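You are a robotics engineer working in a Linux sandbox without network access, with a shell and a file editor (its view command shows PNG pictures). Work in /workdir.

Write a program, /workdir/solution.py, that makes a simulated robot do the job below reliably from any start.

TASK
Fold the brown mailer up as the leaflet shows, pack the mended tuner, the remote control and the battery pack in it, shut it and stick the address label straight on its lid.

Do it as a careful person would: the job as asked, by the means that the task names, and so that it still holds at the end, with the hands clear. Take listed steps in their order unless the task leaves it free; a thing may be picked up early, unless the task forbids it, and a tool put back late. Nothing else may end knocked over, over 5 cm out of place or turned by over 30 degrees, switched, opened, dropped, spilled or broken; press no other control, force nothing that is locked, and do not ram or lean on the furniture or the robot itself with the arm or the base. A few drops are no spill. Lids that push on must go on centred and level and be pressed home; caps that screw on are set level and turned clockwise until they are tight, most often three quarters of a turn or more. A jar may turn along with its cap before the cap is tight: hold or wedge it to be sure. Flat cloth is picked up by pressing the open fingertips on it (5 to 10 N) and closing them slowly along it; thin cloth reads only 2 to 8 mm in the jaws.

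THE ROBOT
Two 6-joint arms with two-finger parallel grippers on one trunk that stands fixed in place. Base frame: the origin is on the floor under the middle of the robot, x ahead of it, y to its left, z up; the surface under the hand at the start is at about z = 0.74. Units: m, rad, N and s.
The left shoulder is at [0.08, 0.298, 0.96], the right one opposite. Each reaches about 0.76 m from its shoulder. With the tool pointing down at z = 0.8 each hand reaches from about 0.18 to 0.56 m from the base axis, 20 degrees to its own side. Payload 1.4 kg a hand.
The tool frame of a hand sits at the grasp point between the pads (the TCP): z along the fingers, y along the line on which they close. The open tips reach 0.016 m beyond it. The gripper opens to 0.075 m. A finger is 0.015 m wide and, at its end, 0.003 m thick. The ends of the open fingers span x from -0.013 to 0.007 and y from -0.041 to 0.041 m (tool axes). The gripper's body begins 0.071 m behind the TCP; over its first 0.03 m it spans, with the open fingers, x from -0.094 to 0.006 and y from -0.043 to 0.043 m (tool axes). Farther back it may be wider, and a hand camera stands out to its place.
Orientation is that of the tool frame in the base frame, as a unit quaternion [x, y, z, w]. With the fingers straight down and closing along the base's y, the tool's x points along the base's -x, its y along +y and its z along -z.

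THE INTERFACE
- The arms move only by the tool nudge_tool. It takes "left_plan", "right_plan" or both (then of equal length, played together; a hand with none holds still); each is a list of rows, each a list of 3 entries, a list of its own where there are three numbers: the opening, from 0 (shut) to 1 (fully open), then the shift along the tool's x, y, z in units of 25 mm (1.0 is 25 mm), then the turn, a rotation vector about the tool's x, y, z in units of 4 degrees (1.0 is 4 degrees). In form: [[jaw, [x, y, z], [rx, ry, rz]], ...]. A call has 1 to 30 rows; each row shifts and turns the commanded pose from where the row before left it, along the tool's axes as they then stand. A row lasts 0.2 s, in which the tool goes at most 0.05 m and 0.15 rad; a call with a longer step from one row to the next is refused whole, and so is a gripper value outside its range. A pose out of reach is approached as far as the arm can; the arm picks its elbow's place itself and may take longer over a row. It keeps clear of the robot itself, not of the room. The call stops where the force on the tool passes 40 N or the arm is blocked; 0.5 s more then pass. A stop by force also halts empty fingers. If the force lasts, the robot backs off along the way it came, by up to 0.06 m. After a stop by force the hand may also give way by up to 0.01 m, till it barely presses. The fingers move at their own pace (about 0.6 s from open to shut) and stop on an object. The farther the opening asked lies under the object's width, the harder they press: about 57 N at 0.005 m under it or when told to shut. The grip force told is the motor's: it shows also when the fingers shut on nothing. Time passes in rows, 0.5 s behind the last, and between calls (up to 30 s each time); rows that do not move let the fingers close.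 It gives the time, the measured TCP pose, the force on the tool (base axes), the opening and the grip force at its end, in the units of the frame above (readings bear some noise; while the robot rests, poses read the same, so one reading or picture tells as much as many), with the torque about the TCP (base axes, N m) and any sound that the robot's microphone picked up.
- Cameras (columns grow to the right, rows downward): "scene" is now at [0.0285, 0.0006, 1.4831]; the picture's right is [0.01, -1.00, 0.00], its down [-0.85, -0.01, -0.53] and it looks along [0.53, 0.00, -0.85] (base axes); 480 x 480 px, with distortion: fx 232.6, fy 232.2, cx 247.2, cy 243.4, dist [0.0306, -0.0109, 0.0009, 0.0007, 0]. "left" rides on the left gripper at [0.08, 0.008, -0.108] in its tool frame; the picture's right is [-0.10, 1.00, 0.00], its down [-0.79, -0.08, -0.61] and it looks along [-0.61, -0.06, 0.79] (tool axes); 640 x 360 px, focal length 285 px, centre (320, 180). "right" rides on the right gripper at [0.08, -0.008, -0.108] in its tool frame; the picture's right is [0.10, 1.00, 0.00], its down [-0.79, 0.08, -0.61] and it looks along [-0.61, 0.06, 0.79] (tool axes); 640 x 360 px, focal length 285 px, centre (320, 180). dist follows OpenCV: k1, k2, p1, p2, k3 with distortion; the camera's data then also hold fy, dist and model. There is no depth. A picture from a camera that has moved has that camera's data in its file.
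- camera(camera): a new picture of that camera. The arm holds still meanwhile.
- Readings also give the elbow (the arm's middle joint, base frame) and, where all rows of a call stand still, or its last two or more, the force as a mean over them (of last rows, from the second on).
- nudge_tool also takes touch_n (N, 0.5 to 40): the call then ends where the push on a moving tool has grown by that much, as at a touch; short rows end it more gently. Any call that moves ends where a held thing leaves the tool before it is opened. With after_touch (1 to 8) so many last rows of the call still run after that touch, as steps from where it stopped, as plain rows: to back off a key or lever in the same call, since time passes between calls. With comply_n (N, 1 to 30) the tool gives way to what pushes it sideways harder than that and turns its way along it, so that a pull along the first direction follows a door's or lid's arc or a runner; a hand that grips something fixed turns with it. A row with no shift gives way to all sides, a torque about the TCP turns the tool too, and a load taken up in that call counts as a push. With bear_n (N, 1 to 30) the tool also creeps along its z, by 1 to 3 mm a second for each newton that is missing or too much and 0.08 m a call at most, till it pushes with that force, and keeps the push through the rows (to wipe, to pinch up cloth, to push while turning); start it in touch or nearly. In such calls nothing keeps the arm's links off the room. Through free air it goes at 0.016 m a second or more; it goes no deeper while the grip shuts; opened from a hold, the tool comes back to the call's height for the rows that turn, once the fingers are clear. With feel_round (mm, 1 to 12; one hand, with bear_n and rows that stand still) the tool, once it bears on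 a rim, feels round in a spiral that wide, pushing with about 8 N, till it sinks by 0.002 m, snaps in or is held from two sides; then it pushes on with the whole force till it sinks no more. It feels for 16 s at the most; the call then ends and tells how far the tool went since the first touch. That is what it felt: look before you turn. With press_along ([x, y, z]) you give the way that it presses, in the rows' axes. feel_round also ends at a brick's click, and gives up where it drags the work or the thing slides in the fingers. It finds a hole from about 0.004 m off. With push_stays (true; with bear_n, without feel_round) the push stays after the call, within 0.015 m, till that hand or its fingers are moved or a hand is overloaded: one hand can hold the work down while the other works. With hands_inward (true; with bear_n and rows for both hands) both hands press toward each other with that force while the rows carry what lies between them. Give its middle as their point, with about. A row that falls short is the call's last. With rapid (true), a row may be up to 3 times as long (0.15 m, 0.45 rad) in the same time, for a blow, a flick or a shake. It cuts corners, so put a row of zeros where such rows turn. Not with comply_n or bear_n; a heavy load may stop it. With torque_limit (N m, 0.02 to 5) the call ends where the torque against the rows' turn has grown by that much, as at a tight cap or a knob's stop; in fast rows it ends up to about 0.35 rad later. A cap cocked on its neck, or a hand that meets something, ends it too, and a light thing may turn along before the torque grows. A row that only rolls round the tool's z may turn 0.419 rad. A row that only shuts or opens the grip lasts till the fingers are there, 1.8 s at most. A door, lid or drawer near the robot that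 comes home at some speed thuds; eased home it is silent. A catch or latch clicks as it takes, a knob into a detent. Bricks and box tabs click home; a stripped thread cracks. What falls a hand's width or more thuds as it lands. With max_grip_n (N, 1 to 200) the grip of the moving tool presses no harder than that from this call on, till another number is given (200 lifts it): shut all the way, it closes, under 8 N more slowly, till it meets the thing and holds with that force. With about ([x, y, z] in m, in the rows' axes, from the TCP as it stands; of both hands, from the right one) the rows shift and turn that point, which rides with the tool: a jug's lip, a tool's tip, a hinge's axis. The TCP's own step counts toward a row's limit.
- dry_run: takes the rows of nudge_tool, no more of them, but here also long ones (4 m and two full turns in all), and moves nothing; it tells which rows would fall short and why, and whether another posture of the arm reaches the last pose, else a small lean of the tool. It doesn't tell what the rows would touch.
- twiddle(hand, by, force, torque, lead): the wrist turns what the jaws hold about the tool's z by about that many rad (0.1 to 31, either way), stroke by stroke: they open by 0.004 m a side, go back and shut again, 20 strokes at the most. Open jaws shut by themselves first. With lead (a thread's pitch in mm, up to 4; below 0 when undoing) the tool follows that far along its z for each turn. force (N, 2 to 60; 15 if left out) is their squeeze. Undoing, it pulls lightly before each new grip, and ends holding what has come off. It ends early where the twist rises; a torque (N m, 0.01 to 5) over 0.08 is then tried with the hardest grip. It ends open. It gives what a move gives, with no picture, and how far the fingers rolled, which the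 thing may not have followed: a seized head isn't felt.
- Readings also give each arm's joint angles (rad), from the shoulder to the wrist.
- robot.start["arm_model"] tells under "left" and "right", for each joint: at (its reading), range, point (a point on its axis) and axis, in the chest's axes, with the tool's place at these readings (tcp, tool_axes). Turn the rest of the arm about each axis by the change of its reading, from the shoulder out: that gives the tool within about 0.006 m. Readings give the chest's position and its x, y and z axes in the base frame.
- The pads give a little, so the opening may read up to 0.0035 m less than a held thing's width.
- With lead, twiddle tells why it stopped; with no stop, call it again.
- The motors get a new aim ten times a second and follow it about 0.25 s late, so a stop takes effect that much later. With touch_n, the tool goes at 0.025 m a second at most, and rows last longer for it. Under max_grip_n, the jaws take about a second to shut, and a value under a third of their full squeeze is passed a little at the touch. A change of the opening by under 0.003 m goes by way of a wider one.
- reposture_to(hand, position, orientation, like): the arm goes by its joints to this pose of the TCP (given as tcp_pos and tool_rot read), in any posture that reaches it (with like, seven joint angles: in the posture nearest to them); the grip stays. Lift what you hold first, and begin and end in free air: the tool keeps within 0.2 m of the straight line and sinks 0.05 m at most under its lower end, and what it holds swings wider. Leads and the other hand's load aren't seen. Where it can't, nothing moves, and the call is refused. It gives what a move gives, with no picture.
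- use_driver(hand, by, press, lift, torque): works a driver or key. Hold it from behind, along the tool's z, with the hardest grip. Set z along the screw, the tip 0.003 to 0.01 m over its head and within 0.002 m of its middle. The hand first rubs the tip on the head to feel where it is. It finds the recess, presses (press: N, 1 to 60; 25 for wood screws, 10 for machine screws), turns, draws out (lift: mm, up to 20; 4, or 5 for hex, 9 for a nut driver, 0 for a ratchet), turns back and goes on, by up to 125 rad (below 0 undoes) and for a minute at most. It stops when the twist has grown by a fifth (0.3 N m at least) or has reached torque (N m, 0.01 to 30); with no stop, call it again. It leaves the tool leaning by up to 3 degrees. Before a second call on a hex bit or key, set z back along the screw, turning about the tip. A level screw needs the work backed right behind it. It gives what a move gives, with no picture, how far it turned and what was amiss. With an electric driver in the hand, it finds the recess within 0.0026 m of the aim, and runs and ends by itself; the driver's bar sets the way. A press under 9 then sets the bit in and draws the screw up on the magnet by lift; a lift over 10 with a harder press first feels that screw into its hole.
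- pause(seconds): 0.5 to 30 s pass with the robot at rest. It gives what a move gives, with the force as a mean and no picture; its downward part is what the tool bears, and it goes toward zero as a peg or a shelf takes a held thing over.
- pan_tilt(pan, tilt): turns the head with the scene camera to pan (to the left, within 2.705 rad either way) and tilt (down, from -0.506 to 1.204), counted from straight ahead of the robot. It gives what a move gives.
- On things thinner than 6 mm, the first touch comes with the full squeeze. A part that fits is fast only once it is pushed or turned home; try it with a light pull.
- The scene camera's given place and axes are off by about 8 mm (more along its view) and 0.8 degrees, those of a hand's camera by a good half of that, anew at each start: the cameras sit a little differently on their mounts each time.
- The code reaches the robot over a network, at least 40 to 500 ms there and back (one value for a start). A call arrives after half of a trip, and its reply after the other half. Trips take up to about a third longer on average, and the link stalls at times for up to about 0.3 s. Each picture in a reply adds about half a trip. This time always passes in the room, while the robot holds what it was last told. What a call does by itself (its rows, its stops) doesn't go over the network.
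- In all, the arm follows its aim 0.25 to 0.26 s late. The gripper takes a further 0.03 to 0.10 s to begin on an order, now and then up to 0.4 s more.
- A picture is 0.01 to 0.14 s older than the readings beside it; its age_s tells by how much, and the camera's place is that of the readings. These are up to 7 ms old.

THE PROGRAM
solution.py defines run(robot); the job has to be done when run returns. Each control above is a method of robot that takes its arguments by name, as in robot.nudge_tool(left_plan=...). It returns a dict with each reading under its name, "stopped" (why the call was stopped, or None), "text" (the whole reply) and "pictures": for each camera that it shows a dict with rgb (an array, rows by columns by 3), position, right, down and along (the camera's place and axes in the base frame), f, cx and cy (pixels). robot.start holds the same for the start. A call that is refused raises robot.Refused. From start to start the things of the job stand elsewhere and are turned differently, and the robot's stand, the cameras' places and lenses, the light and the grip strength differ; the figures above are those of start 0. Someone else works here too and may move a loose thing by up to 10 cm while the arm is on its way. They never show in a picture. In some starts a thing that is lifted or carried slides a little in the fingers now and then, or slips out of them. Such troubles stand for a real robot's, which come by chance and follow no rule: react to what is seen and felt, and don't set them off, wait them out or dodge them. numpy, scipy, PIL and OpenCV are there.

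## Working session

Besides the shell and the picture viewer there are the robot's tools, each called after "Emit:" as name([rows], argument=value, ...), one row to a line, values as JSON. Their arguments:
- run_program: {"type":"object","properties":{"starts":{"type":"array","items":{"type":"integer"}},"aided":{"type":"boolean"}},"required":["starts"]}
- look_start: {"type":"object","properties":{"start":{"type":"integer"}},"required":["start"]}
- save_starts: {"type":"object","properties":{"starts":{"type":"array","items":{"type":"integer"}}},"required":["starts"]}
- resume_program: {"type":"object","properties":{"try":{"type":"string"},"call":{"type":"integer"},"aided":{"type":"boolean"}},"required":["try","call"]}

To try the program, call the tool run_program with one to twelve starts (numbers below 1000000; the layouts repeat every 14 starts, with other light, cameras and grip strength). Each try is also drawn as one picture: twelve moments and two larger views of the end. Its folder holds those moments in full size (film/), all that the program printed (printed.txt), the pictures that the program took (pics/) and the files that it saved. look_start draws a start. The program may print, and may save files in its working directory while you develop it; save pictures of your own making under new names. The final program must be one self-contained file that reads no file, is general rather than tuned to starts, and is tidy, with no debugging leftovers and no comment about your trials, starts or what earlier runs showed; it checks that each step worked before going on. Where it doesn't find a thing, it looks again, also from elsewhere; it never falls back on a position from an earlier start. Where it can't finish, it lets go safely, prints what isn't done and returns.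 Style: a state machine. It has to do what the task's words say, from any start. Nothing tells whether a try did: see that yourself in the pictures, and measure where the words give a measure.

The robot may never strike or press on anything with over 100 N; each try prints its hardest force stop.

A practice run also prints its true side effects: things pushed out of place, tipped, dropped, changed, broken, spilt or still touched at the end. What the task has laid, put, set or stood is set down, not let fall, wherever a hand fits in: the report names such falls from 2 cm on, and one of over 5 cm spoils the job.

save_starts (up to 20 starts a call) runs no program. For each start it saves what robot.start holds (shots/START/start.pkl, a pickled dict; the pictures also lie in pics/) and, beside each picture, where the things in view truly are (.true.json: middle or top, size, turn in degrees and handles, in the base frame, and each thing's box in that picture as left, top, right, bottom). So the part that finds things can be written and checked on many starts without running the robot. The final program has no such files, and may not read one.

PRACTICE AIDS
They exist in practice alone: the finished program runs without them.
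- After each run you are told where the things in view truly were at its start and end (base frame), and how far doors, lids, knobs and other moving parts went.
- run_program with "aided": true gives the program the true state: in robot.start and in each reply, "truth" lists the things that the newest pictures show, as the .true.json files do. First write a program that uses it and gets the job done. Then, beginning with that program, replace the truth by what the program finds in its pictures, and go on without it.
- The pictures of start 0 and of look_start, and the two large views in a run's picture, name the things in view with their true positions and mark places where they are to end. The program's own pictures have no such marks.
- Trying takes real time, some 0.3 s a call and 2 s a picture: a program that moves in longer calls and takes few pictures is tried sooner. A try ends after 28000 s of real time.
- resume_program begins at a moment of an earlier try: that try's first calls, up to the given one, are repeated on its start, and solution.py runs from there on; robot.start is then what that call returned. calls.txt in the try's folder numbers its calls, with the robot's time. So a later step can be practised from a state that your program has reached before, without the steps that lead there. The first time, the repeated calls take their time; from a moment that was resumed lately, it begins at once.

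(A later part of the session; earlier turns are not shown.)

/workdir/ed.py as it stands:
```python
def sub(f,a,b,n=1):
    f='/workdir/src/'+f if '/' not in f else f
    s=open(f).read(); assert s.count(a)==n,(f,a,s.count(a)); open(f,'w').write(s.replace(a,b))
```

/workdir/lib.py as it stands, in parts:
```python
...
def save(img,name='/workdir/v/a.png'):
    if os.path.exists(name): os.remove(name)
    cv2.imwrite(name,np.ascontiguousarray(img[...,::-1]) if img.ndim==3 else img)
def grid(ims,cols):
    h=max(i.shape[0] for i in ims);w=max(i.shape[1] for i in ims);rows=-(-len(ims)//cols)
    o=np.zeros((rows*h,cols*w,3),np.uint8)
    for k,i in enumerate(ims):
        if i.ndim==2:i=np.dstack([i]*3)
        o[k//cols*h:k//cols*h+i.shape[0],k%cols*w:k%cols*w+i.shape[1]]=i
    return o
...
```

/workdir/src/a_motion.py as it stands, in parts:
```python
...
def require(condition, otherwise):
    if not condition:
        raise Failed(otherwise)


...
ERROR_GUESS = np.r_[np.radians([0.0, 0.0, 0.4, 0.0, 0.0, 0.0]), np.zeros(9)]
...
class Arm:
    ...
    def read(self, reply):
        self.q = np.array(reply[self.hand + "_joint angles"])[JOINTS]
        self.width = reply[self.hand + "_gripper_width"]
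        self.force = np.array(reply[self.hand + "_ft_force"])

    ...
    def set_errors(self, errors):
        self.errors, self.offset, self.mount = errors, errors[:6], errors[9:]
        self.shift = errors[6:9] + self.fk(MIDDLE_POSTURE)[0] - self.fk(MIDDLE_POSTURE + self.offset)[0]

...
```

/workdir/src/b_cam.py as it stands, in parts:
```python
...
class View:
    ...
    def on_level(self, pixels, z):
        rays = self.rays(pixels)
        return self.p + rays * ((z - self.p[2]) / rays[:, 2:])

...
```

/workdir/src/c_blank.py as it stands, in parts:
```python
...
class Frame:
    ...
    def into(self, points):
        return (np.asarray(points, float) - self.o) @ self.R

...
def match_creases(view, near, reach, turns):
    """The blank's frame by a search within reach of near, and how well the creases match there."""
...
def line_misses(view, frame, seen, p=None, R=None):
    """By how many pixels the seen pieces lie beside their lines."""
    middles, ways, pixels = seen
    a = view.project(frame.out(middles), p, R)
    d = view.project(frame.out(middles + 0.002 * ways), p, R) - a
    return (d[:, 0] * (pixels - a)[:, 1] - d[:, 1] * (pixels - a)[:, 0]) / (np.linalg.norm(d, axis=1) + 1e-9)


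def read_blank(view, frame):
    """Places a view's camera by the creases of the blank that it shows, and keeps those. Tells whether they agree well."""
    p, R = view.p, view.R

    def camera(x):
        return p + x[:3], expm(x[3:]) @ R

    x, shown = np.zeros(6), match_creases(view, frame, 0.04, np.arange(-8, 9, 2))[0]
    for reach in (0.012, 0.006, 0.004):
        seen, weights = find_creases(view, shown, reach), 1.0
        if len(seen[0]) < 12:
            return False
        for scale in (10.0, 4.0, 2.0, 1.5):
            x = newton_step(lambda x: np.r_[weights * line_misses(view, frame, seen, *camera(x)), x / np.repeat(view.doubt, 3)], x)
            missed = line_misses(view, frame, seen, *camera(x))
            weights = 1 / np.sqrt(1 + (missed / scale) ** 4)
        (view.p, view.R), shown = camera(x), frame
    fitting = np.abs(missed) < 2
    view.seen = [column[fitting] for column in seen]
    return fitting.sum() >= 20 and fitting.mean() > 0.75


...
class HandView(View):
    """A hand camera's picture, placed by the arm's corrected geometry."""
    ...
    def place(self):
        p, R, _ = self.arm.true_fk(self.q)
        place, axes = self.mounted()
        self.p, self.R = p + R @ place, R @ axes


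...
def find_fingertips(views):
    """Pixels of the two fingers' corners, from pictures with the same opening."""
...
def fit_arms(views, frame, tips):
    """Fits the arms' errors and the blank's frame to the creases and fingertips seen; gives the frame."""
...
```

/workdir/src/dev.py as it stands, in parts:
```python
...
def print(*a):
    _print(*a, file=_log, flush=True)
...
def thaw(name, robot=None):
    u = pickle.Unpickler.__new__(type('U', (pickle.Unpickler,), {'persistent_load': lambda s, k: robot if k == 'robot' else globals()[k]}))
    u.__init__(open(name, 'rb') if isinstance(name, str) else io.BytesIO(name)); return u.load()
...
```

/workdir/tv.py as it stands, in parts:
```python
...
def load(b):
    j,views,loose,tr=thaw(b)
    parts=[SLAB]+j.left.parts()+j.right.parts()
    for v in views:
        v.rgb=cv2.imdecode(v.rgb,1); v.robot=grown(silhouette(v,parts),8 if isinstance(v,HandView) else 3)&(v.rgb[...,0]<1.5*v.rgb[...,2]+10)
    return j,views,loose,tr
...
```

```bash
cd /workdir && cat > dup.py <<'E'
import ast,glob,collections
src=''.join(open(f).read() for f in sorted(glob.glob('src/[a-z]_*.py')))
t=ast.parse(src); c=collections.Counter(); m=collections.defaultdict(list)
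for n in t.body:
    if isinstance(n,(ast.FunctionDef,ast.ClassDef)): c[n.name]+=1
    if isinstance(n,ast.Assign):
        for g in n.targets:
            for x in ast.walk(g):
                if isinstance(x,ast.Name): c[x.id]+=1
    if isinstance(n,ast.ClassDef):
        for f in n.body:
            if isinstance(f,ast.FunctionDef) and f.name!='__init__': m[f.name].append(n.name)
print('dup',[k for k in c if c[k]>1]); print('methods',{k:v for k,v in m.items() if len(v)>1})
used=collections.Counter([x.id for x in ast.walk(t) if isinstance(x,ast.Name) and isinstance(x.ctx,ast.Load)]+[x.attr for x in ast.walk(t) if isinstance(x,ast.Attribute)]+[x.value for x in ast.walk(t) if isinstance(x,ast.Constant) and isinstance(x.value,str)])
print('unused',[k for k in list(c)+list(m) if not used[k]])
E
python3 dup.py; sed -n 1,60p runs/105_start57/calls.txt | cut -c1-100 | grep -n camera; head -30 runs/105_start57/log.txt | cut -c1-150; cat src/b_cam.py
```

```text
dup ['SLOT']
methods {'toward': ['Pose', 'Frame'], 'at': ['EdgeMap', 'Bench']}
unused ['run', 'on_level']
4:4 5.8 s camera
7:7 13.7 s camera
10:10 19.2 s camera
13:13 23.4 s camera
16:16 29.1 s camera
19:19 34.1 s camera
22:22 38.2 s camera
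26:26 47.7 s camera
29:29 53.3 s camera
32:32 57.5 s camera
35:35 63.3 s camera
38:38 68.8 s camera
41:41 72.7 s camera
44:44 78.8 s camera
45:45 79.2 s camera
46:46 79.6 s camera
52:52 85.9 s camera
55:55 94.2 s camera
58:58 99.8 s camera
## survey call 0 t 0 13:06:49
#5 measure_arms+7: (360,23)y-20  | le(-2,-1,-4)F(-6,3,0)
#8 measure_arms+7: (360,23)y-20  | le(-2,1,-2)F(4,-2,-2)
#11 measure_arms+7: (360,23)y-20  | le(-1,0,-2)F(-6,1,0)
#14 measure_arms+7: (360,23)y-20  | le(-2,1,-2)F(3,0,-1)
#17 measure_arms+7: (360,23)y-20  | le(-1,0,-2)F(-6,1,0)
#20 measure_arms+7: (360,23)y-20  | le(-2,2,-3)F(6,0,-1)
#23 measure_arms+13: (360,23)y-20  | le(0,2,2)F(0,0,-2)
#24 measure_arms+7: (360,23)y-20  | re(-2,-1,-2)F(-3,-7,0)
#27 measure_arms+7: (360,23)y-20  | re(-1,-1,-2)F(1,4,-1)
#30 measure_arms+7: (360,23)y-20  | re(-2,-2,-1)F(-3,-6,0)
#33 measure_arms+7: (360,23)y-20  | re(4,-2,-3)F(1,4,-1)
#36 measure_arms+7: (360,23)y-20  | re(0,-3,-3)F(-2,-5,0)
#39 measure_arms+7: (360,23)y-20  | re(3,-5,-2)F(3,3,-1)
#42 measure_arms+13: (360,23)y-20  | re(-4,0,-2)F(-3,0,-2)
survey: the hands' pictures of the mailer do not agree
## FAILED survey
## release call 46 t 79 13:08:15
## survey call 48 t 82 13:08:17
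#49 park+1: (360,23)y-20  | le(-1,0,-1)F(-2,-2,-3) re(0,0,-1)F(-3,2,-3)
#53 measure_arms+7: (360,23)y-20  | le(-3,-1,-3)F(-6,1,0)
#56 measure_arms+7: (360,23)y-20  | le(-1,0,-3)F(4,-2,-1)
#59 measure_arms+7: (360,23)y-20  | le(-1,0,-2)F(-7,3,1)
#62 measure_arms+7: (360,23)y-20  | le(-2,0,-1)F(4,-1,-1)
#65 measure_arms+7: (360,23)y-20  | le(0,0,-1)F(-7,2,0)
#68 measure_arms+7: (360,23)y-20  | le(-2,2,-3)F(6,0,-1)
   !! miss left 11 [-23   0  94  82  94   1]
#71 measure_arms+13: (360,23)y-20  | le(-2,2,-2)F(1,0,-2)
#72 measure_arms+7: (360,23)y-20  | re(1,-1,-2)F(-2,-5,0)
#75 measure_arms+7: (360,23)y-20  | re(-2,-2,-2)F(1,5,-2)


# ---------------------------------------------------------------- pictures

class View:
    """A picture with its camera; p and R (columns right, down, along) may be corrected afterwards."""
    doubt = (0.008, 0.012)  # m, rad by which they may be off

    def __init__(self, picture):
        self.rgb = np.asarray(picture["rgb"], np.uint8)
        self.p = np.array(picture["position"], float)
        self.R = Rotation.from_matrix(np.array([picture[k] for k in ("right", "down", "along")]).T).as_matrix()
        self.f = vec(picture["f"], picture.get("fy", picture["f"]))
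        self.c = vec(picture["cx"], picture["cy"]) - 0.5
        self.dist = np.array(picture.get("dist", np.zeros(5)), float)
        self.size = self.rgb.shape[1::-1]

    def project(self, points, p=None, R=None):
        local = (np.asarray(points) - (self.p if p is None else p)) @ (self.R if R is None else R)
        depth = np.maximum(local[..., 2], 1e-3)
        x, y = np.clip(local[..., 0] / depth, -50, 50), np.clip(local[..., 1] / depth, -50, 50)
        if self.dist.any():
            k1, k2, p1, p2, _ = self.dist
            r2 = np.minimum(x * x + y * y, 2.5)
            gain = 1 + r2 * (k1 + k2 * r2) + 2 * (p1 * y + p2 * x)
            x, y = x * gain + p2 * r2, y * gain + p1 * r2
        return np.stack([x * self.f[0] + self.c[0], y * self.f[1] + self.c[1]], -1)

    def rays(self, pixels):
        K = np.array([[self.f[0], 0, self.c[0]], [0, self.f[1], self.c[1]], [0, 0, 1]])
        xy = cv2.undistortPoints(np.asarray(pixels, float).reshape(-1, 1, 2), K, self.dist).reshape(-1, 2)
        return np.c_[xy, np.ones(len(xy))] @ self.R.T

    def on_level(self, pixels, z):
        rays = self.rays(pixels)
        return self.p + rays * ((z - self.p[2]) / rays[:, 2:])

    def inside(self, pixels, margin=0):
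        return ((pixels >= margin) & (pixels <= np.array(self.size) - 1 - margin)).all(-1)

    def warp(self, points, image=None):
        """The picture's colours at a grid of points."""
        uv = self.project(points).astype(np.float32)
        return cv2.remap(self.rgb if image is None else image, uv[..., 0], uv[..., 1], cv2.INTER_LINEAR)
```

```bash
cd /workdir && ls runs/105_start57/pics | head -40 | tr '\n' ' '; cat runs/105_start57/pics/009_left.json | head -c 700; echo; sed -n 1,140p src/a_motion.py
```

```text
000_left.json 000_left.png 000_right.json 000_right.png 000_scene.json 000_scene.png 005_scene.json 005_scene.png 009_left.json 009_left.png 013_left.json 013_left.png 017_left.json 017_left.png 021_left.json 021_left.png 025_left.json 025_left.png 028_left.json 028_left.png 034_right.json 034_right.png 038_right.json 038_right.png 041_right.json 041_right.png 045_right.json 045_right.png 049_right.json 049_right.png 053_right.json 053_right.png 057_scene.json 057_scene.png 058_left.json 058_left.png 059_right.json 059_right.png 066_scene.json 066_scene.png {"position": [0.2709, 0.0655, 0.9759], "right": [0.3412, 0.9399, 0.0184], "down": [0.8664, -0.322, 0.3816], "along": [0.3645, -0.1142, -0.9242], "f": 285.3, "cx": 320.0, "cy": 180.0, "age_s": 0.042}
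import re
from collections import Counter, namedtuple
from contextlib import suppress

import cv2
import numpy as np
from scipy import ndimage
from scipy.optimize import least_squares
from scipy.spatial import KDTree
from scipy.spatial.transform import Rotation

# ---------------------------------------------------------------- geometry

X, Y, Z = np.eye(3)
HANDS = ("left", "right")
DOWN = np.diag([-1.0, 1.0, -1.0])
TIP = np.array([0.0, 0.0, 0.016])  # end of the fingers in the tool frame
JAW_MAX = 0.075


def vec(*v):
    return np.array(v, float)


def unit(v):
    return np.asarray(v, float) / np.linalg.norm(v)


def expm(w):
    return cv2.Rodrigues(np.asarray(w, float))[0]


def logm(R):
    return Rotation.from_matrix(R).as_rotvec()


def rot(axis, deg):
    return expm(unit(axis) * np.radians(deg))


def sind(deg):
    return np.sin(np.radians(deg))


def cosd(deg):
    return np.cos(np.radians(deg))


def wrap(deg, period=360.0):
    return (deg + period / 2) % period - period / 2


def ori(yaw=0.0, pitch=0.0, roll=0.0):
    """Fingers down, leaned by pitch toward the heading yaw, then rolled about themselves."""
    return rot(Z, yaw) @ rot(Y, -pitch) @ DOWN @ rot(Z, roll)


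def corners(low, high):
    return np.stack(np.meshgrid(*zip(low, high)), -1).reshape(-1, len(low))


def rod(a, b, radius):
    """Points that span a rod with round ends."""
    ball = radius * np.array([unit(np.subtract(way, 1)) for way in np.ndindex(3, 3, 3) if way != (1, 1, 1)])
    return np.vstack([a + ball, b + ball])


def newton_step(misses, x, size=1e-5):
    """One Gauss-Newton step toward the least squares of misses(x)."""
    r = misses(x)
    J = np.array([misses(x + size * e) - r for e in np.eye(len(x))]).T / size
    return x - np.linalg.lstsq(J, r, rcond=None)[0]


class Failed(Exception):
    """A step did not work."""


def require(condition, otherwise):
    if not condition:
        raise Failed(otherwise)


# ---------------------------------------------------------------- arms

JOINTS = [0, 1, 3, 4, 5, 6]
STIFFNESS = vec(80, 80, 80, 10, 10, 10)  # N m / rad
LAG = vec(0, 0, 0, 0.45, 0.45, 0.45)  # rows by which the wrist follows later than the arm
PLAY = np.radians([0.22, 0.09, 0.0, 0.04, 0.09, 0.08])  # by which a link trails its motor
# An arm's errors: link angles minus motor readings (6), shift of the tool (3), shift and turn of the camera's mount (6).
ERROR_GUESS = np.r_[np.radians([0.0, 0.0, 0.4, 0.0, 0.0, 0.0]), np.zeros(9)]
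ERROR_SPREAD = np.r_[np.radians([0.5, 0.5, 0.5, 3.0, 3.0, 3.0]), [0.002] * 3, [0.004] * 3, [0.008] * 3]
MIDDLE_POSTURE = vec(0.0, 0.55, 1.5, 0.9, 1.57, 0.0)
LIMIT_MARGIN = 0.10
MOST_STRAIN = vec(0.093, 0.27)  # m, rad; a hand that trails its aim by much more counts as blocked
WRIST, CAMERA = vec(-0.044, 0, -0.185), vec(0.08, 0, -0.124)  # from the fingertips, in the tool's axes
FINGER = (((0.007, 0), (-0.007, 0), (-0.04, 0.037), (-0.06, 0.051), (-0.06, 0.085), (0.007, 0.085)),  # x and depth behind the tip
          ((-0.06, 0.051), (-0.094, 0.062), (-0.094, 0.085), (-0.06, 0.085)))


def off_beam(p, R):
    """The nearest place ahead of p at which a hand's camera and wrist clear the beam that carries the arms."""
    needs = [0.15 + np.sqrt(radius ** 2 - max(0, z - 0.89) ** 2) - x
             for (x, _, z), radius in ((p + R @ CAMERA, 0.043), (p + R @ WRIST, 0.062)) if z < 0.89 + radius]
    return p + max([0, *needs]) * X


class Pose:
    """Where the fingertips are to be, the opening, and the force that they are to exert."""

    def __init__(self, p, R, jaw=0.0, push=(0, 0, 0)):
        self.p, self.R, self.jaw, self.push = np.array(p, float), R, jaw, np.array(push, float)

    def but(self, by=(0, 0, 0), jaw=None, push=(0, 0, 0)):
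        return Pose(self.p + by, self.R, self.jaw if jaw is None else jaw, push)

    def toward(self, other, s):
        return Pose(self.p + s * (other.p - self.p), self.R @ expm(s * logm(self.R.T @ other.R)),
                    self.jaw + s * (other.jaw - self.jaw), self.push + s * (other.push - self.push))


class Arm:
    def __init__(self, start, hand):
        model, chest = start["arm_model"][hand], np.array(start["chest position"])
        self.hand = hand
        self.side = 1 if hand == "left" else -1
        self.q0 = np.array(model["at"])[JOINTS]
        self.limits = np.array(model["range"])[JOINTS] + [LIMIT_MARGIN, -LIMIT_MARGIN]
        self.limits[2, 0] = 0.42  # the elbow stays bent
        self.points = np.array(model["point"])[JOINTS] + chest
        self.axes = np.array([unit(model["axis"][j]) for j in JOINTS])
        self.R0 = Rotation.from_matrix(np.array(model["tool_axes"]).T).as_matrix()
        self.p0 = np.array(model["tcp"]) + chest + self.R0 @ TIP
        self.read(start)
        self.sent, self.aim_known = Pose(self.p0 - self.R0 @ TIP, self.R0, self.width), True
        self.way = np.zeros(6)
        self.set_errors(ERROR_GUESS)
        self.miss = 0.0
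        self.q_goal = self.drawn = self.q.copy()
        self.goal = Pose(*self.true_fk(self.q)[:2], self.width)
```

```bash
cd /workdir && cat > sv.py <<'E'
"""offline survey: sv.py RUNDIR... ; prints per view how many pieces fit"""
from lib import *
import lib,glob
def survey_data(run):
    calls=[int(l.split()[0]) for l in open(f'runs/{run}/calls.txt') if l.split()[-1]=='camera']
    pics=sorted(f for f in glob.glob(f'runs/{run}/pics/*.png') if not os.path.basename(f).startswith('000'))
    pics.sort(key=lambda f:int(os.path.basename(f).split('_')[0]))
    f=open(f'runs/{run}/cks.pkl','rb'); S=[]
    while f.peek(1):
        n,b=pickle.load(f); S.append((n,b))
        if n>70: break
    out=[]
    for c,p in list(zip(calls,pics))[:16]:
        d=json.load(open(p[:-3]+'json')); d['rgb']=cv2.imread(p)[...,::-1].copy()
        j=thaw([b for n,b in S if n<=c][-1])[0]
        out.append((os.path.basename(p)[:-4].split('_')[1],d,j))
    return out
def views_of(run):
    D=survey_data(run); k=[i for i,d in enumerate(D) if d[0]=='left'][0]
    j=D[k][2]; V={}
    for name,d,jj in D[k:k+12]:
        a=j.arms[name]; V.setdefault(a,[]).append((d,jj.arms[name]))
    return j,V
def hv(arm,d,a):
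    arm.q,arm.way,arm.width=a.q,a.way,a.width
    return HandView(d,arm)
if __name__=='__main__':
  for run in sys.argv[1:]:
    j,V=views_of(run); read=[];tips={};s=''; allv=[]
    for arm in j.both:
        views=[]
        for d,a in V[arm]:
            v=hv(arm,d,a); views.append(v); allv.append(v)
            v.ok=ok=read_blank(v,j.box)
            if ok:
                read.append(v); j.box=fit_arms([x for x in read if x.arm is arm],j.box,{})
        tips[arm]=find_fingertips(views)
    j.box=fit_arms(read,j.box,tips)
    for v in allv:
        v.place()
        s+=f" {v.arm.hand[0]}{'+' if v.ok else '-'}"+(f"{len(v.seen[0])}/{np.median(np.abs(line_misses(v,j.box,v.seen))):.1f}" if hasattr(v,'seen') else '')
    print(run,s)
    if os.environ.get('DRAW'):
        ims=[]
        for v in allv[6:] if os.environ['DRAW']=='r' else allv[:6]:
            im=v.rgb.copy()
            if hasattr(v,'seen'):
                for p in v.seen[2]: cv2.circle(im,tuple(int(x) for x in p),2,(0,255,0) if v.ok else (255,0,0),-1)
            ims.append(im)
        save(grid(ims,2))
E
DRAW=r python3 sv.py 105_start57; SUBS='SLOT = 0.0095=>SLOTX = 0.0095' python3 sv.py 105_start57
```

```text
105_start57  l+25/1.3 l-14/23.7 l-14/8.0 l-15/20.5 l-19/17.9 l-15/34.5 r+34/0.6 r+37/0.4 r+29/0.7 r+44/0.7 r+39/0.7 r+33/0.5
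105_start57  l+27/3.8 l- l-14/6.6 l+26/17.3 l+20/4.5 l-16/16.2 r-17/1.5 r+36/0.8 r+30/1.5 r+44/0.6 r+39/0.6 r+33/0.4
```

View /workdir/v/a.png

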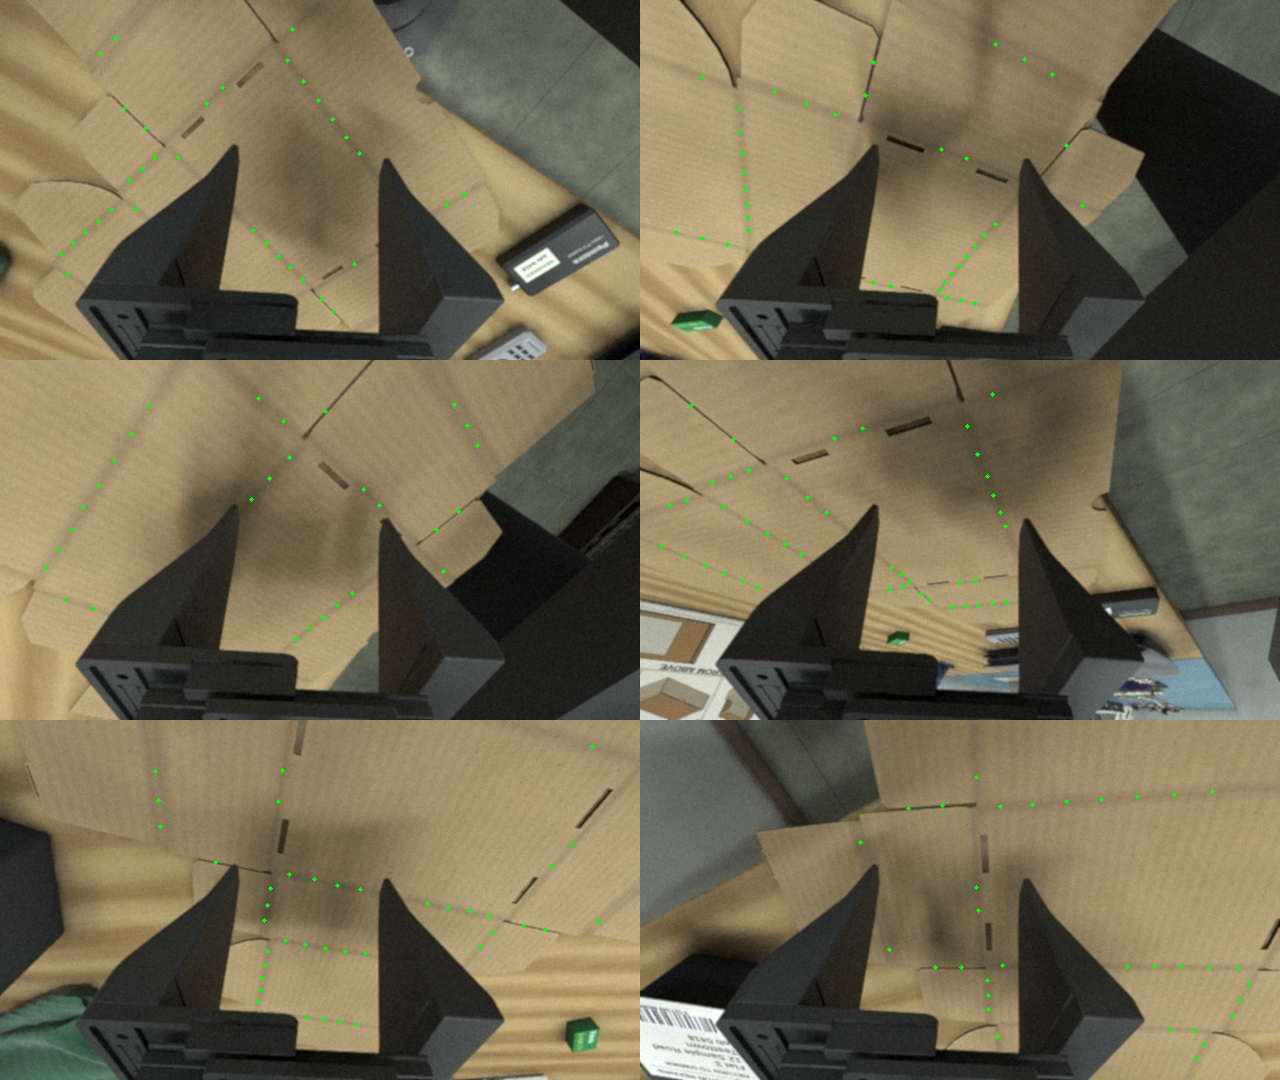

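```bash
cd /workdir && DRAW=l python3 sv.py 105_start57
```

```text
105_start57  l+25/1.3 l-14/23.7 l-14/8.0 l-15/20.5 l-19/17.9 l-15/34.5 r+34/0.6 r+37/0.4 r+29/0.7 r+44/0.7 r+39/0.7 r+33/0.5
```

View /workdir/v/a.png

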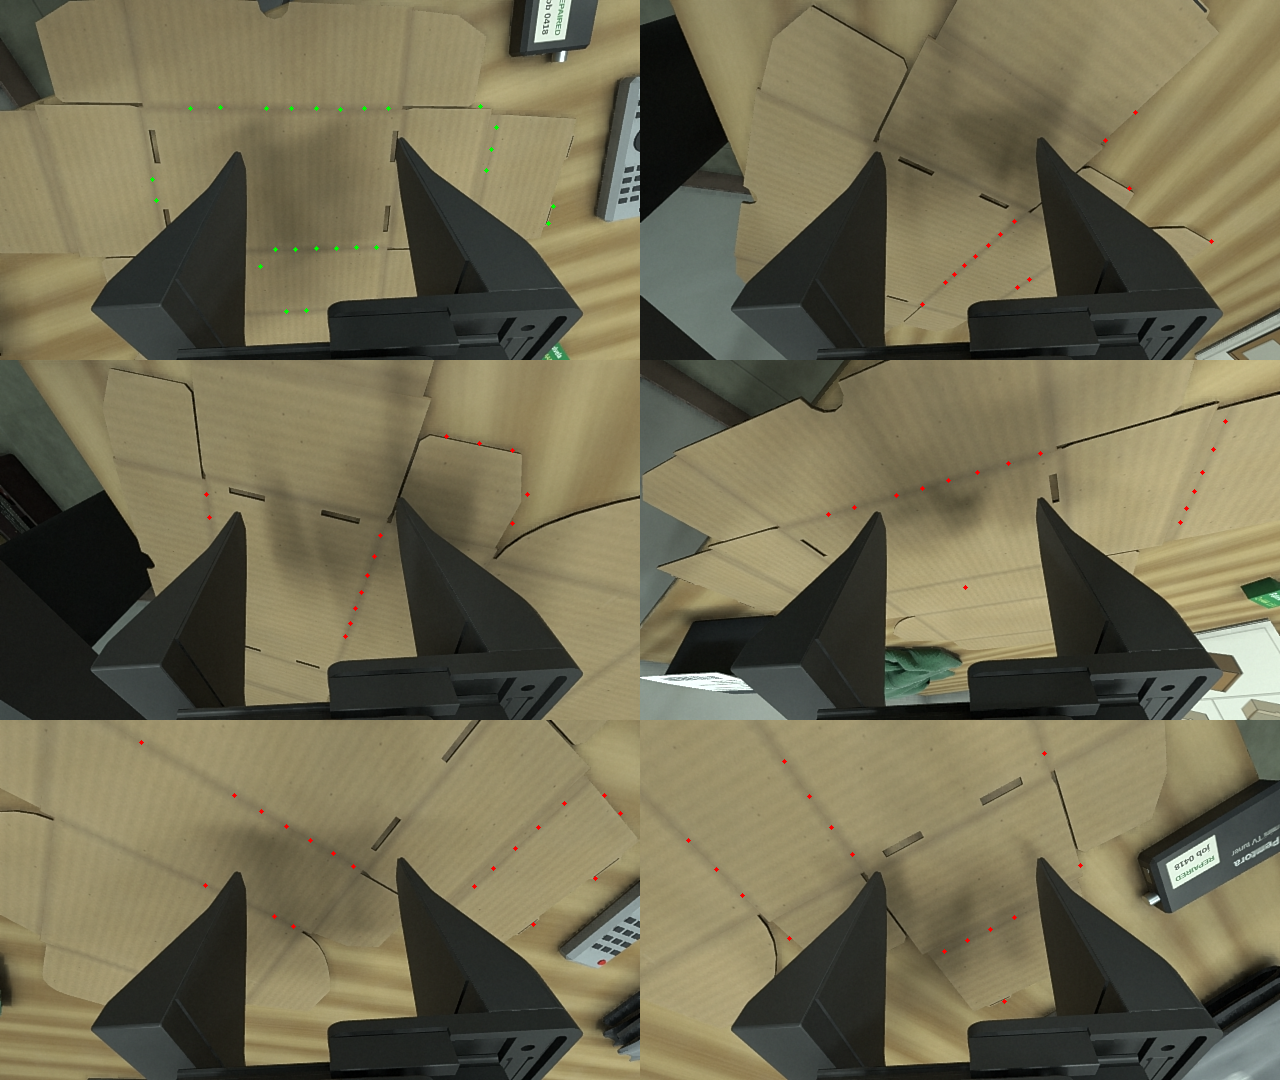

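```bash
cd /workdir && cat > /tmp/t.py <<'E'
import sys; sys.path.insert(0,'/workdir')
from sv import *
j,V=views_of('105_start57'); arm=j.left
for d,a in V[arm]:
    v=hv(arm,d,a); s=''
    for reach in (0.04,0.08):
        t0=time.time(); F,q=match_creases(v,j.box,reach,np.arange(-12,13,2)); s+=f' | {j.box.into(F.o)[:2]*1000} {F.yaw-j.box.yaw:.0f} q{q:.2f} {time.time()-t0:.1f}s'
    print(s)
E
python3 /tmp/t.py; grep -h "^PLAN \[" runs/10[0-5]_start*/log.txt | sed 's/.*\] \[array/array/' | head -60
```

```text
 | [-2. 30.] 0 q0.13 0.2s | [ -2. -44.] 0 q0.16 0.3s
 | [ 12.5955 -40.4642] -2 q0.16 0.2s | [ 12.5955 -40.4642] -2 q0.16 0.3s
 | [ -3.325  -37.9071] -2 q0.21 0.2s | [ -3.325  -37.9071] -2 q0.21 0.3s
 | [  5.2539 -35.8385] 2 q0.18 0.2s | [  5.2539 -35.8385] 2 q0.18 0.3s
 | [  2. -40.] 0 q0.26 0.2s | [  2. -42.] 0 q0.27 0.3s
 | [  0. -38.] 0 q0.22 0.2s | [  0. -38.] 0 q0.22 0.3s
array([ 0.1, -0.6,  0.9,  4. ,  0.8,  0.7]), array([-0.4, -0.3,  0.7,  4.8, -1.4, -0.1])]
array([ 0.2, -0.7,  0.6, -1.2,  1.7,  0.8]), array([ 0.3, -0.4,  0.5,  1.2,  0.6, -1. ])]
array([ 0.2, -0.7,  0.9,  1.5,  0.8, -1.3]), array([-0.1, -0.4,  0.7,  1.3, -0.4, -2.6])]
array([ 0.6, -0.4,  0.8,  2.3,  1.5,  3.6]), array([ 0.2, -0.9,  0.9,  4.3, -0.2, -3.1])]
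array([ 0.2, -0.4,  0.9, -3.4,  1.1, -1.1]), array([ 0.2, -0.6,  0.7, -0.9,  0.6,  4.3])]
array([-0. ,  0. ,  0.5, -1.1, -2.2,  3.1]), array([ 0.3, -0.3,  0.4, -4.8,  1.5, -0.6])]
array([ 0.5, -0.5,  0.9,  5.2, -0.8,  4.3]), array([ 0.6, -0.7,  0.5,  1.3,  2.8, -1.2])]
array([ 0.3, -0.5,  0.5,  0. ,  1.5, -1.5]), array([-0.1, -0. ,  0.7,  2.3, -0.6,  5.6])]
array([ 0.2, -0.7,  0.7, -1.3,  0.9, -0.8]), array([ 0.2, -0.5,  0.9,  0.8,  0. , -0.4])]
array([ 0.4,  0.1,  0.8,  0.6,  1.3, -1.8]), array([ 0.3, -0.6,  0.5,  2.3,  0. , -1. ])]
array([-0. , -0.6,  0.8,  0.5, -0.6, -0.8]), array([-0.1, -0.2,  0.1, -2.8, -1.2, -4.3])]
array([ 0.4, -0.4,  0.9,  0. ,  1.3, -0.1]), array([ 0.2, -0.6,  0.8,  0.7,  0.6, -2.4])]
array([ 0.3, -0.3,  0.5, -0.4,  0.8, -0.2]), array([ 0.4, -0. , -0. , -3.9,  1. ,  1.4])]
array([-0. , -0.6,  0.5, -1.1,  1.6,  0.2]), array([ 0.1, -0.7,  0.7,  1.1,  0.8, -0.8])]
array([ 0.3, -0.6,  0.8,  1.4,  0.8, -1.1]), array([-0. , -0.4,  0.8,  1. , -0.4, -2.5])]
array([ 0.1, -0.3,  0.8, -3.1,  0.9, -1.4]), array([ 0.3, -0.5,  0.5, -0.5,  0.5,  3.8])]
array([ 0. ,  0.1,  0.5, -1.2, -2.2,  3.7]), array([ 0.4, -0.3,  0.4, -4.8,  1.2, -0.9])]
array([ 0.6, -0.5,  0.9,  5.3, -0.8,  4.3]), array([ 0.4, -0.8,  0.7,  1.2,  2.6, -1.6])]
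array([ 0.4, -0.5,  0.5, -0.1,  1.2, -1.3]), array([ 0.1,  0.1,  0.6,  2.5, -0.4,  6. ])]
array([ 0.1, -0.6,  0.7, -1.3,  0.8, -0.7]), array([ 0.3, -0.4,  0.9,  0.8, -0.2, -0.6])]
array([ 0.2, -0.1,  0.8,  1. ,  1.3, -2.6]), array([ 0.1, -0.3,  0.5,  2.4, -0.2, -1.3])]
array([-0.2, -0.6,  1. , -3. , -1.5, -3.1]), array([ 1. , -0.4,  0.7,  1.2,  4.2,  0.3])]
array([ 0.2, -0.6,  0.9,  0.2,  1.2, -0.5]), array([ 0.3, -0.3,  0.6,  0.6,  0.8, -1.8])]
```

```bash
cd /workdir && cat > /tmp/e.py <<'E'
import sys; sys.path.insert(0,'/workdir')
from ed import sub
import re
s=open('src/h_sides.py').read(); s=re.sub(r'\bSLOT\b','EAR_GAP',s); open('src/h_sides.py','w').write(s)
sub('b_cam.py','''    def on_level(self, pixels, z):
        rays = self.rays(pixels)
        return self.p + rays * ((z - self.p[2]) / rays[:, 2:])

''','')
sub('c_blank.py','match_creases(view, frame, 0.04, np.arange(-8, 9, 2))[0]','match_creases(view, frame, 0.075, np.arange(-12, 13, 2))[0]')
open('src/c_blank.py','a').write('''

def agreeing(views, frame):
    return [view for view in views if np.median(np.abs(line_misses(view, frame, view.seen))) < 3]


def read_hand_views(views, frame):
    """The most of one hand's pictures that can be read to agree. Each reading guides the next, so each picture may have to come first."""
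    best = []
    for first in range(len(views)):
        views[0].arm.set_errors(ERROR_GUESS)
        read, blank = [], frame
        for view in map(copy, views[first:] + views[:first]):
            view.place()
            if read_blank(view, blank):
                read.append(view)
                blank = fit_arms(read, blank, {})
        best = max(best, agreeing(read, blank), key=len)
        if len(best) == len(views):
            break
    views[0].arm.set_errors(ERROR_GUESS)
    require(len(best) >= 4, "the hand's pictures of the mailer do not agree")
    return best
''')
sub('a_motion.py','from contextlib import suppress\n','from contextlib import suppress\nfrom copy import copy\n')
E
python3 /tmp/e.py; grep -n "rays(" src/*.py | head; grep -n "copy\." src/dev.py; sed -n 141,354p src/a_motion.py
```

```text
src/b_cam.py:29:    def rays(self, pixels):
103:            first.append(1); views = [copy.copy(v) for v in views]
        self.goal = Pose(*self.true_fk(self.q)[:2], self.width)

    def read(self, reply):
        self.q = np.array(reply[self.hand + "_joint angles"])[JOINTS]
        self.width = reply[self.hand + "_gripper_width"]
        self.force = np.array(reply[self.hand + "_ft_force"])

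    def aim_is_reading(self, reply):
        self.sent = Pose(reply[self.hand + "_tcp_pos"], Rotation.from_quat(reply[self.hand + "_tool_rot"]).as_matrix(), self.sent.jaw)
        self.aim_known = False

    def chain(self, q):
        """Fingertip place and tool axes, and a point and the direction of each joint's axis."""
        R, t = np.eye(3), np.zeros(3)
        points, axes = np.zeros((6, 3)), np.zeros((6, 3))
        for i in range(6):
            points[i], axes[i] = R @ self.points[i] + t, R @ self.axes[i]
            R = R @ expm(self.axes[i] * (q[i] - self.q0[i]))
            t = points[i] - R @ self.points[i]
        return R @ self.p0 + t, R @ self.R0, points, axes

    def fk(self, q):
        """Fingertip place, tool axes and Jacobian as the robot itself reckons them."""
        p, R, points, axes = self.chain(q)
        a, r = axes.T, (p - points).T
        return p, R, np.concatenate([a[[1, 2, 0]] * r[[2, 0, 1]] - a[[2, 0, 1]] * r[[1, 2, 0]], a])

    def set_errors(self, errors):
        self.errors, self.offset, self.mount = errors, errors[:6], errors[9:]
        self.shift = errors[6:9] + self.fk(MIDDLE_POSTURE)[0] - self.fk(MIDDLE_POSTURE + self.offset)[0]

    def true_fk(self, q):
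        p, R, J = self.fk(q + self.offset)
        return p + self.shift, R, J

    def solve(self, p, R, q=None):
        """Joint readings that bring the fingertips to a pose, and by how much they miss it."""
        q = (self.q_goal if q is None else q).copy()
        weight = vec(1, 1, 1, 0.1, 0.1, 0.1)
        for _ in range(60):
            pc, Rc, J = self.true_fk(q)
            e = weight * np.r_[p - pc, logm(R @ Rc.T)]
            J = weight[:, None] * J
            dq = np.linalg.solve(J.T @ J + 2e-5 * np.eye(6), J.T @ e)
            stuck = ((q <= self.limits[:, 0]) & (dq < 0)) | ((q >= self.limits[:, 1]) & (dq > 0))
            if stuck.any():
                J[:, stuck] = 0
                dq = np.linalg.solve(J.T @ J + 2e-5 * np.eye(6), J.T @ e)
            if np.abs(dq).max() < 1e-4:
                break
            q = np.clip(q + dq * min(1.0, 0.3 / np.abs(dq).max()), *self.limits.T)
        return q, np.linalg.norm(e)

    def reaches(self, pose):
        """Whether the hand can take a pose, clear of the beam that carries the arms."""
        wrist, camera = pose.p + pose.R @ WRIST, pose.p + pose.R @ CAMERA
        return wrist[0] > 0.215 and camera[0] > 0.19 and self.solve(pose.p, pose.R, self.facing(pose.p))[1] < 0.001

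    def by_joints(self, pose):
        """A way to a pose on which the joints turn evenly, so that it stays within reach, and the hand does not sink."""
        last, lowest = self.solve(pose.p, pose.R, self.facing(pose.p))[0], min(self.goal.p[2], pose.p[2])
        way = [Pose(*self.true_fk(q)[:2], pose.jaw) for q in np.linspace(self.q_goal, last, 12)]
        return [step.but(max(0, lowest - step.p[2]) * Z) for step in way]

    def facing(self, p):
        """The middle posture, turned toward a point."""
        return MIDDLE_POSTURE + np.radians([self.bearing(p), 0, 0, 0, 0, 0])

    def bearing(self, p):
        return np.degrees(np.arctan2(p[1] - self.points[0, 1], p[0] - self.points[0, 0]))

    def friction(self, q):
        """How far each joint trails its aim (rad); the shoulder's share grows with its load."""
        shoulder = np.clip(0.0165 + 0.016 * np.sin(q[1]), 0.010, 0.031)
        return vec(0.005, shoulder, 0.0175, 0.015, 0.0125, 0.0125) + PLAY

    @property
    def now(self):
        return Pose(*self.true_fk(self.q - PLAY * self.way)[:2], self.goal.jaw)

    def parts(self):
        """The arm as it stands, as convex clouds of points."""
        p, R, points, axes = self.chain(self.q + self.offset)
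        wrist = p + R @ WRIST
        shoulder, elbow, forearm = [point + axes[3] * (axes[3] @ (wrist - point)) for point in points[1:4]]
        hand = [[(x, s * (self.width / 2 + thick), -d) for x, d in profile for thick in (0, 0.003 + 0.28 * d)] for s in (1, -1) for profile in FINGER]
        hand += [corners((-0.096, -0.05, -0.125), (0.008, 0.05, -0.075)), rod(WRIST, vec(-0.044, 0, -0.13), 0.036),
                 rod(vec(-0.02, 0, -0.138), CAMERA, 0.014), rod(CAMERA, CAMERA + [0.01, 0, -0.015], 0.028)]
        parts = [p + np.array(part) @ R.T for part in hand]
        parts += [rod(wrist, wrist + self.side * 0.07 * axes[4], 0.042), rod(wrist, forearm, 0.048), rod(forearm, elbow, 0.05), rod(elbow, shoulder, 0.06)]
        return [part + self.shift for part in parts]

    def aims(self, poses, lead):
        """Aims for a run of poses; each joint's aim leads by its friction and by the push asked for."""
        aims = []
        if not self.goal.push.any():
            self.drawn = self.q - PLAY * self.way
        for pose in poses:
            q, miss = self.solve(pose.p, pose.R)
            self.miss = max(self.miss, miss)
            J = self.fk(q)[2]
            give = J[:3].T @ pose.push / STIFFNESS
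            give /= max(1.0, *np.linalg.norm((J @ give).reshape(2, 3), axis=1) / MOST_STRAIN)
            change = q + 0.2 * give - self.drawn
            moving = np.abs(change) > 0.002
            self.way = np.where(moving, np.sign(change), self.way)
            self.drawn = self.drawn + change * moving
            aim = np.clip(q + lead * self.way * self.friction(q) + give + LAG * (q - self.q_goal), *(self.limits + [-0.03, 0.03]).T)
            p, R, _ = self.fk(aim)
            aims.append(Pose(off_beam(p, R) - R @ TIP, R, pose.jaw))
            self.q_goal, self.goal = q, pose
        return aims

    def row(self, aim):
        shift = self.sent.R.T @ (aim.p - self.sent.p)
        turn = np.degrees(logm(self.sent.R.T @ aim.R))
        self.sent = aim
        return [float(np.clip(aim.jaw / JAW_MAX, 0, 1)), (shift / 0.025).tolist(), (turn / 4).tolist()]


def between(first, keys, shift, turn, load=np.inf):
    """Fills in steps between keys, each {arm: Pose}, so that none is longer than the bounds."""
    last, steps = dict(first), []
    for key in keys:
        n = 1
        for arm, pose in key.items():
            was = last[arm]
            size = max(np.linalg.norm(pose.p - was.p) / shift, np.linalg.norm(logm(was.R.T @ pose.R)) / turn,
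                       np.linalg.norm(pose.push - was.push) / load)
            n = max(n, int(np.ceil(size - 1e-6)))
        steps += [{arm: was.toward(key.get(arm, was), i / n) for arm, was in last.items()} for i in range(1, n + 1)]
        last.update(key)
    return steps


class Body:
    def __init__(self, robot):
        self.robot = robot
        self.arms = {hand: Arm(robot.start, hand) for hand in HANDS}
        self.left, self.right = self.arms["left"], self.arms["right"]
        self.both = (self.left, self.right)
        self.reply = robot.start
        self.clicks, self.still = 0, False

    def other(self, arm):
        return self.right if arm is self.left else self.left

    def take(self, reply):
        self.reply = reply
        self.clicks += sum(line.count("click") for line in reply["text"].splitlines() if line.startswith("heard"))
        for arm in self.both:
            arm.read(reply)
            if "commanded pose is now the measured one" in reply["text"] or arm.hand + " hand out of reach" in reply["text"]:
                arm.aim_is_reading(reply)

    def agree_on_aims(self):
        """After a stop or a row that fell short the robot's aim is known only roughly, so it is set anew."""
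        for arm in self.both:
            if not arm.aim_known:
                with suppress(self.robot.Refused):
                    reply = self.robot.reposture_to(hand=arm.hand, position=arm.sent.p.tolist(), like=self.reply[arm.hand + "_joint angles"],
                                                    orientation=Rotation.from_matrix(arm.sent.R).as_quat().tolist())
                    arm.aim_known = True
                    self.take(reply)

    def move(self, *keys, speed=0.12, rest=1, lead=1.0, **options):
        """Goes through keys, each {arm: Pose}; the arms of one key arrive together."""
        arms = [arm for arm in self.arms.values() if any(arm in key for key in keys)]
        steps = between({arm: arm.goal for arm in arms}, keys, 0.2 * speed, min(0.1, 0.02 + speed), min(2.5, 40 * speed))
        steps += steps[-1:] * rest
        for i in range(0, len(steps), 26):
            aims = zip(*[arm.aims([step[arm] for step in steps[i:i + 26]], lead) for arm in arms])
            self.play([dict(zip(arms, aim)) for aim in aims], options)

    def settle(self):
        """Waits till the arms have stopped swinging."""
        for _ in range(5):
            if self.still:
                return
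            before = [arm.q for arm in self.both]
            self.take(self.robot.pause(seconds=0.5))
            self.still = np.allclose(before, [arm.q for arm in self.both], atol=0.0065)

    def catch_up(self, arms, within=0.004):
        """Hands that friction has held back pull harder, till they are level with their goals."""
        for _ in range(3):
            behind = {arm: (arm.goal.p - arm.now.p) * [1, 1, 0] for arm in arms}
            if max(np.linalg.norm(lag) for lag in behind.values()) < within:
                return
            self.move({arm: arm.goal.but(push=arm.goal.push + np.clip(170 * lag, -3, 3)) for arm, lag in behind.items()}, speed=0.03)

    def grip(self, arms, jaw, force=200, rest=3):
        """Sets the opening of some hands, which otherwise go on as they are."""
        self.move({arm: arm.goal.but(jaw=jaw, push=arm.goal.push) for arm in arms}, rest=rest, max_grip_n=force)

    def play(self, aims, options):
        """Sends aims as rows. Goes on gently after the fingers have lost touch, and once after a jolt; any other stop fails the step."""
        self.still, jolts = False, 0
        while aims:
            before = {arm: arm.sent for arm in self.both}
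            aims = between({arm: arm.sent for arm in aims[0]}, aims, 0.049, 0.148)
            plans = {arm.hand + "_plan": [arm.row(aim[arm]) for aim in aims[:30]] for arm in aims[0]}
            self.take(self.robot.nudge_tool(**plans, **options))
            stopped, stop = self.reply["stopped"], re.search(r"stopped in row (\d+).*(left the tool|passed its limit)", self.reply["text"])
            self.agree_on_aims()
            jolts += bool(stop) and stop[2] != "left the tool"
            if stop and jolts < 2:
                aims = [{**before, **aim} for aim in aims[int(stop[1]) - 1:]]
                aims[:1] = between({arm: arm.sent.but(jaw=aim.jaw) for arm, aim in aims[0].items()}, aims[:1], 0.007, 0.06)
            elif stopped:
                for arm in self.both:
                    arm.q_goal, arm.goal = arm.q.copy(), arm.now
                raise Failed(f"the arms were {stopped}")
            else:
```

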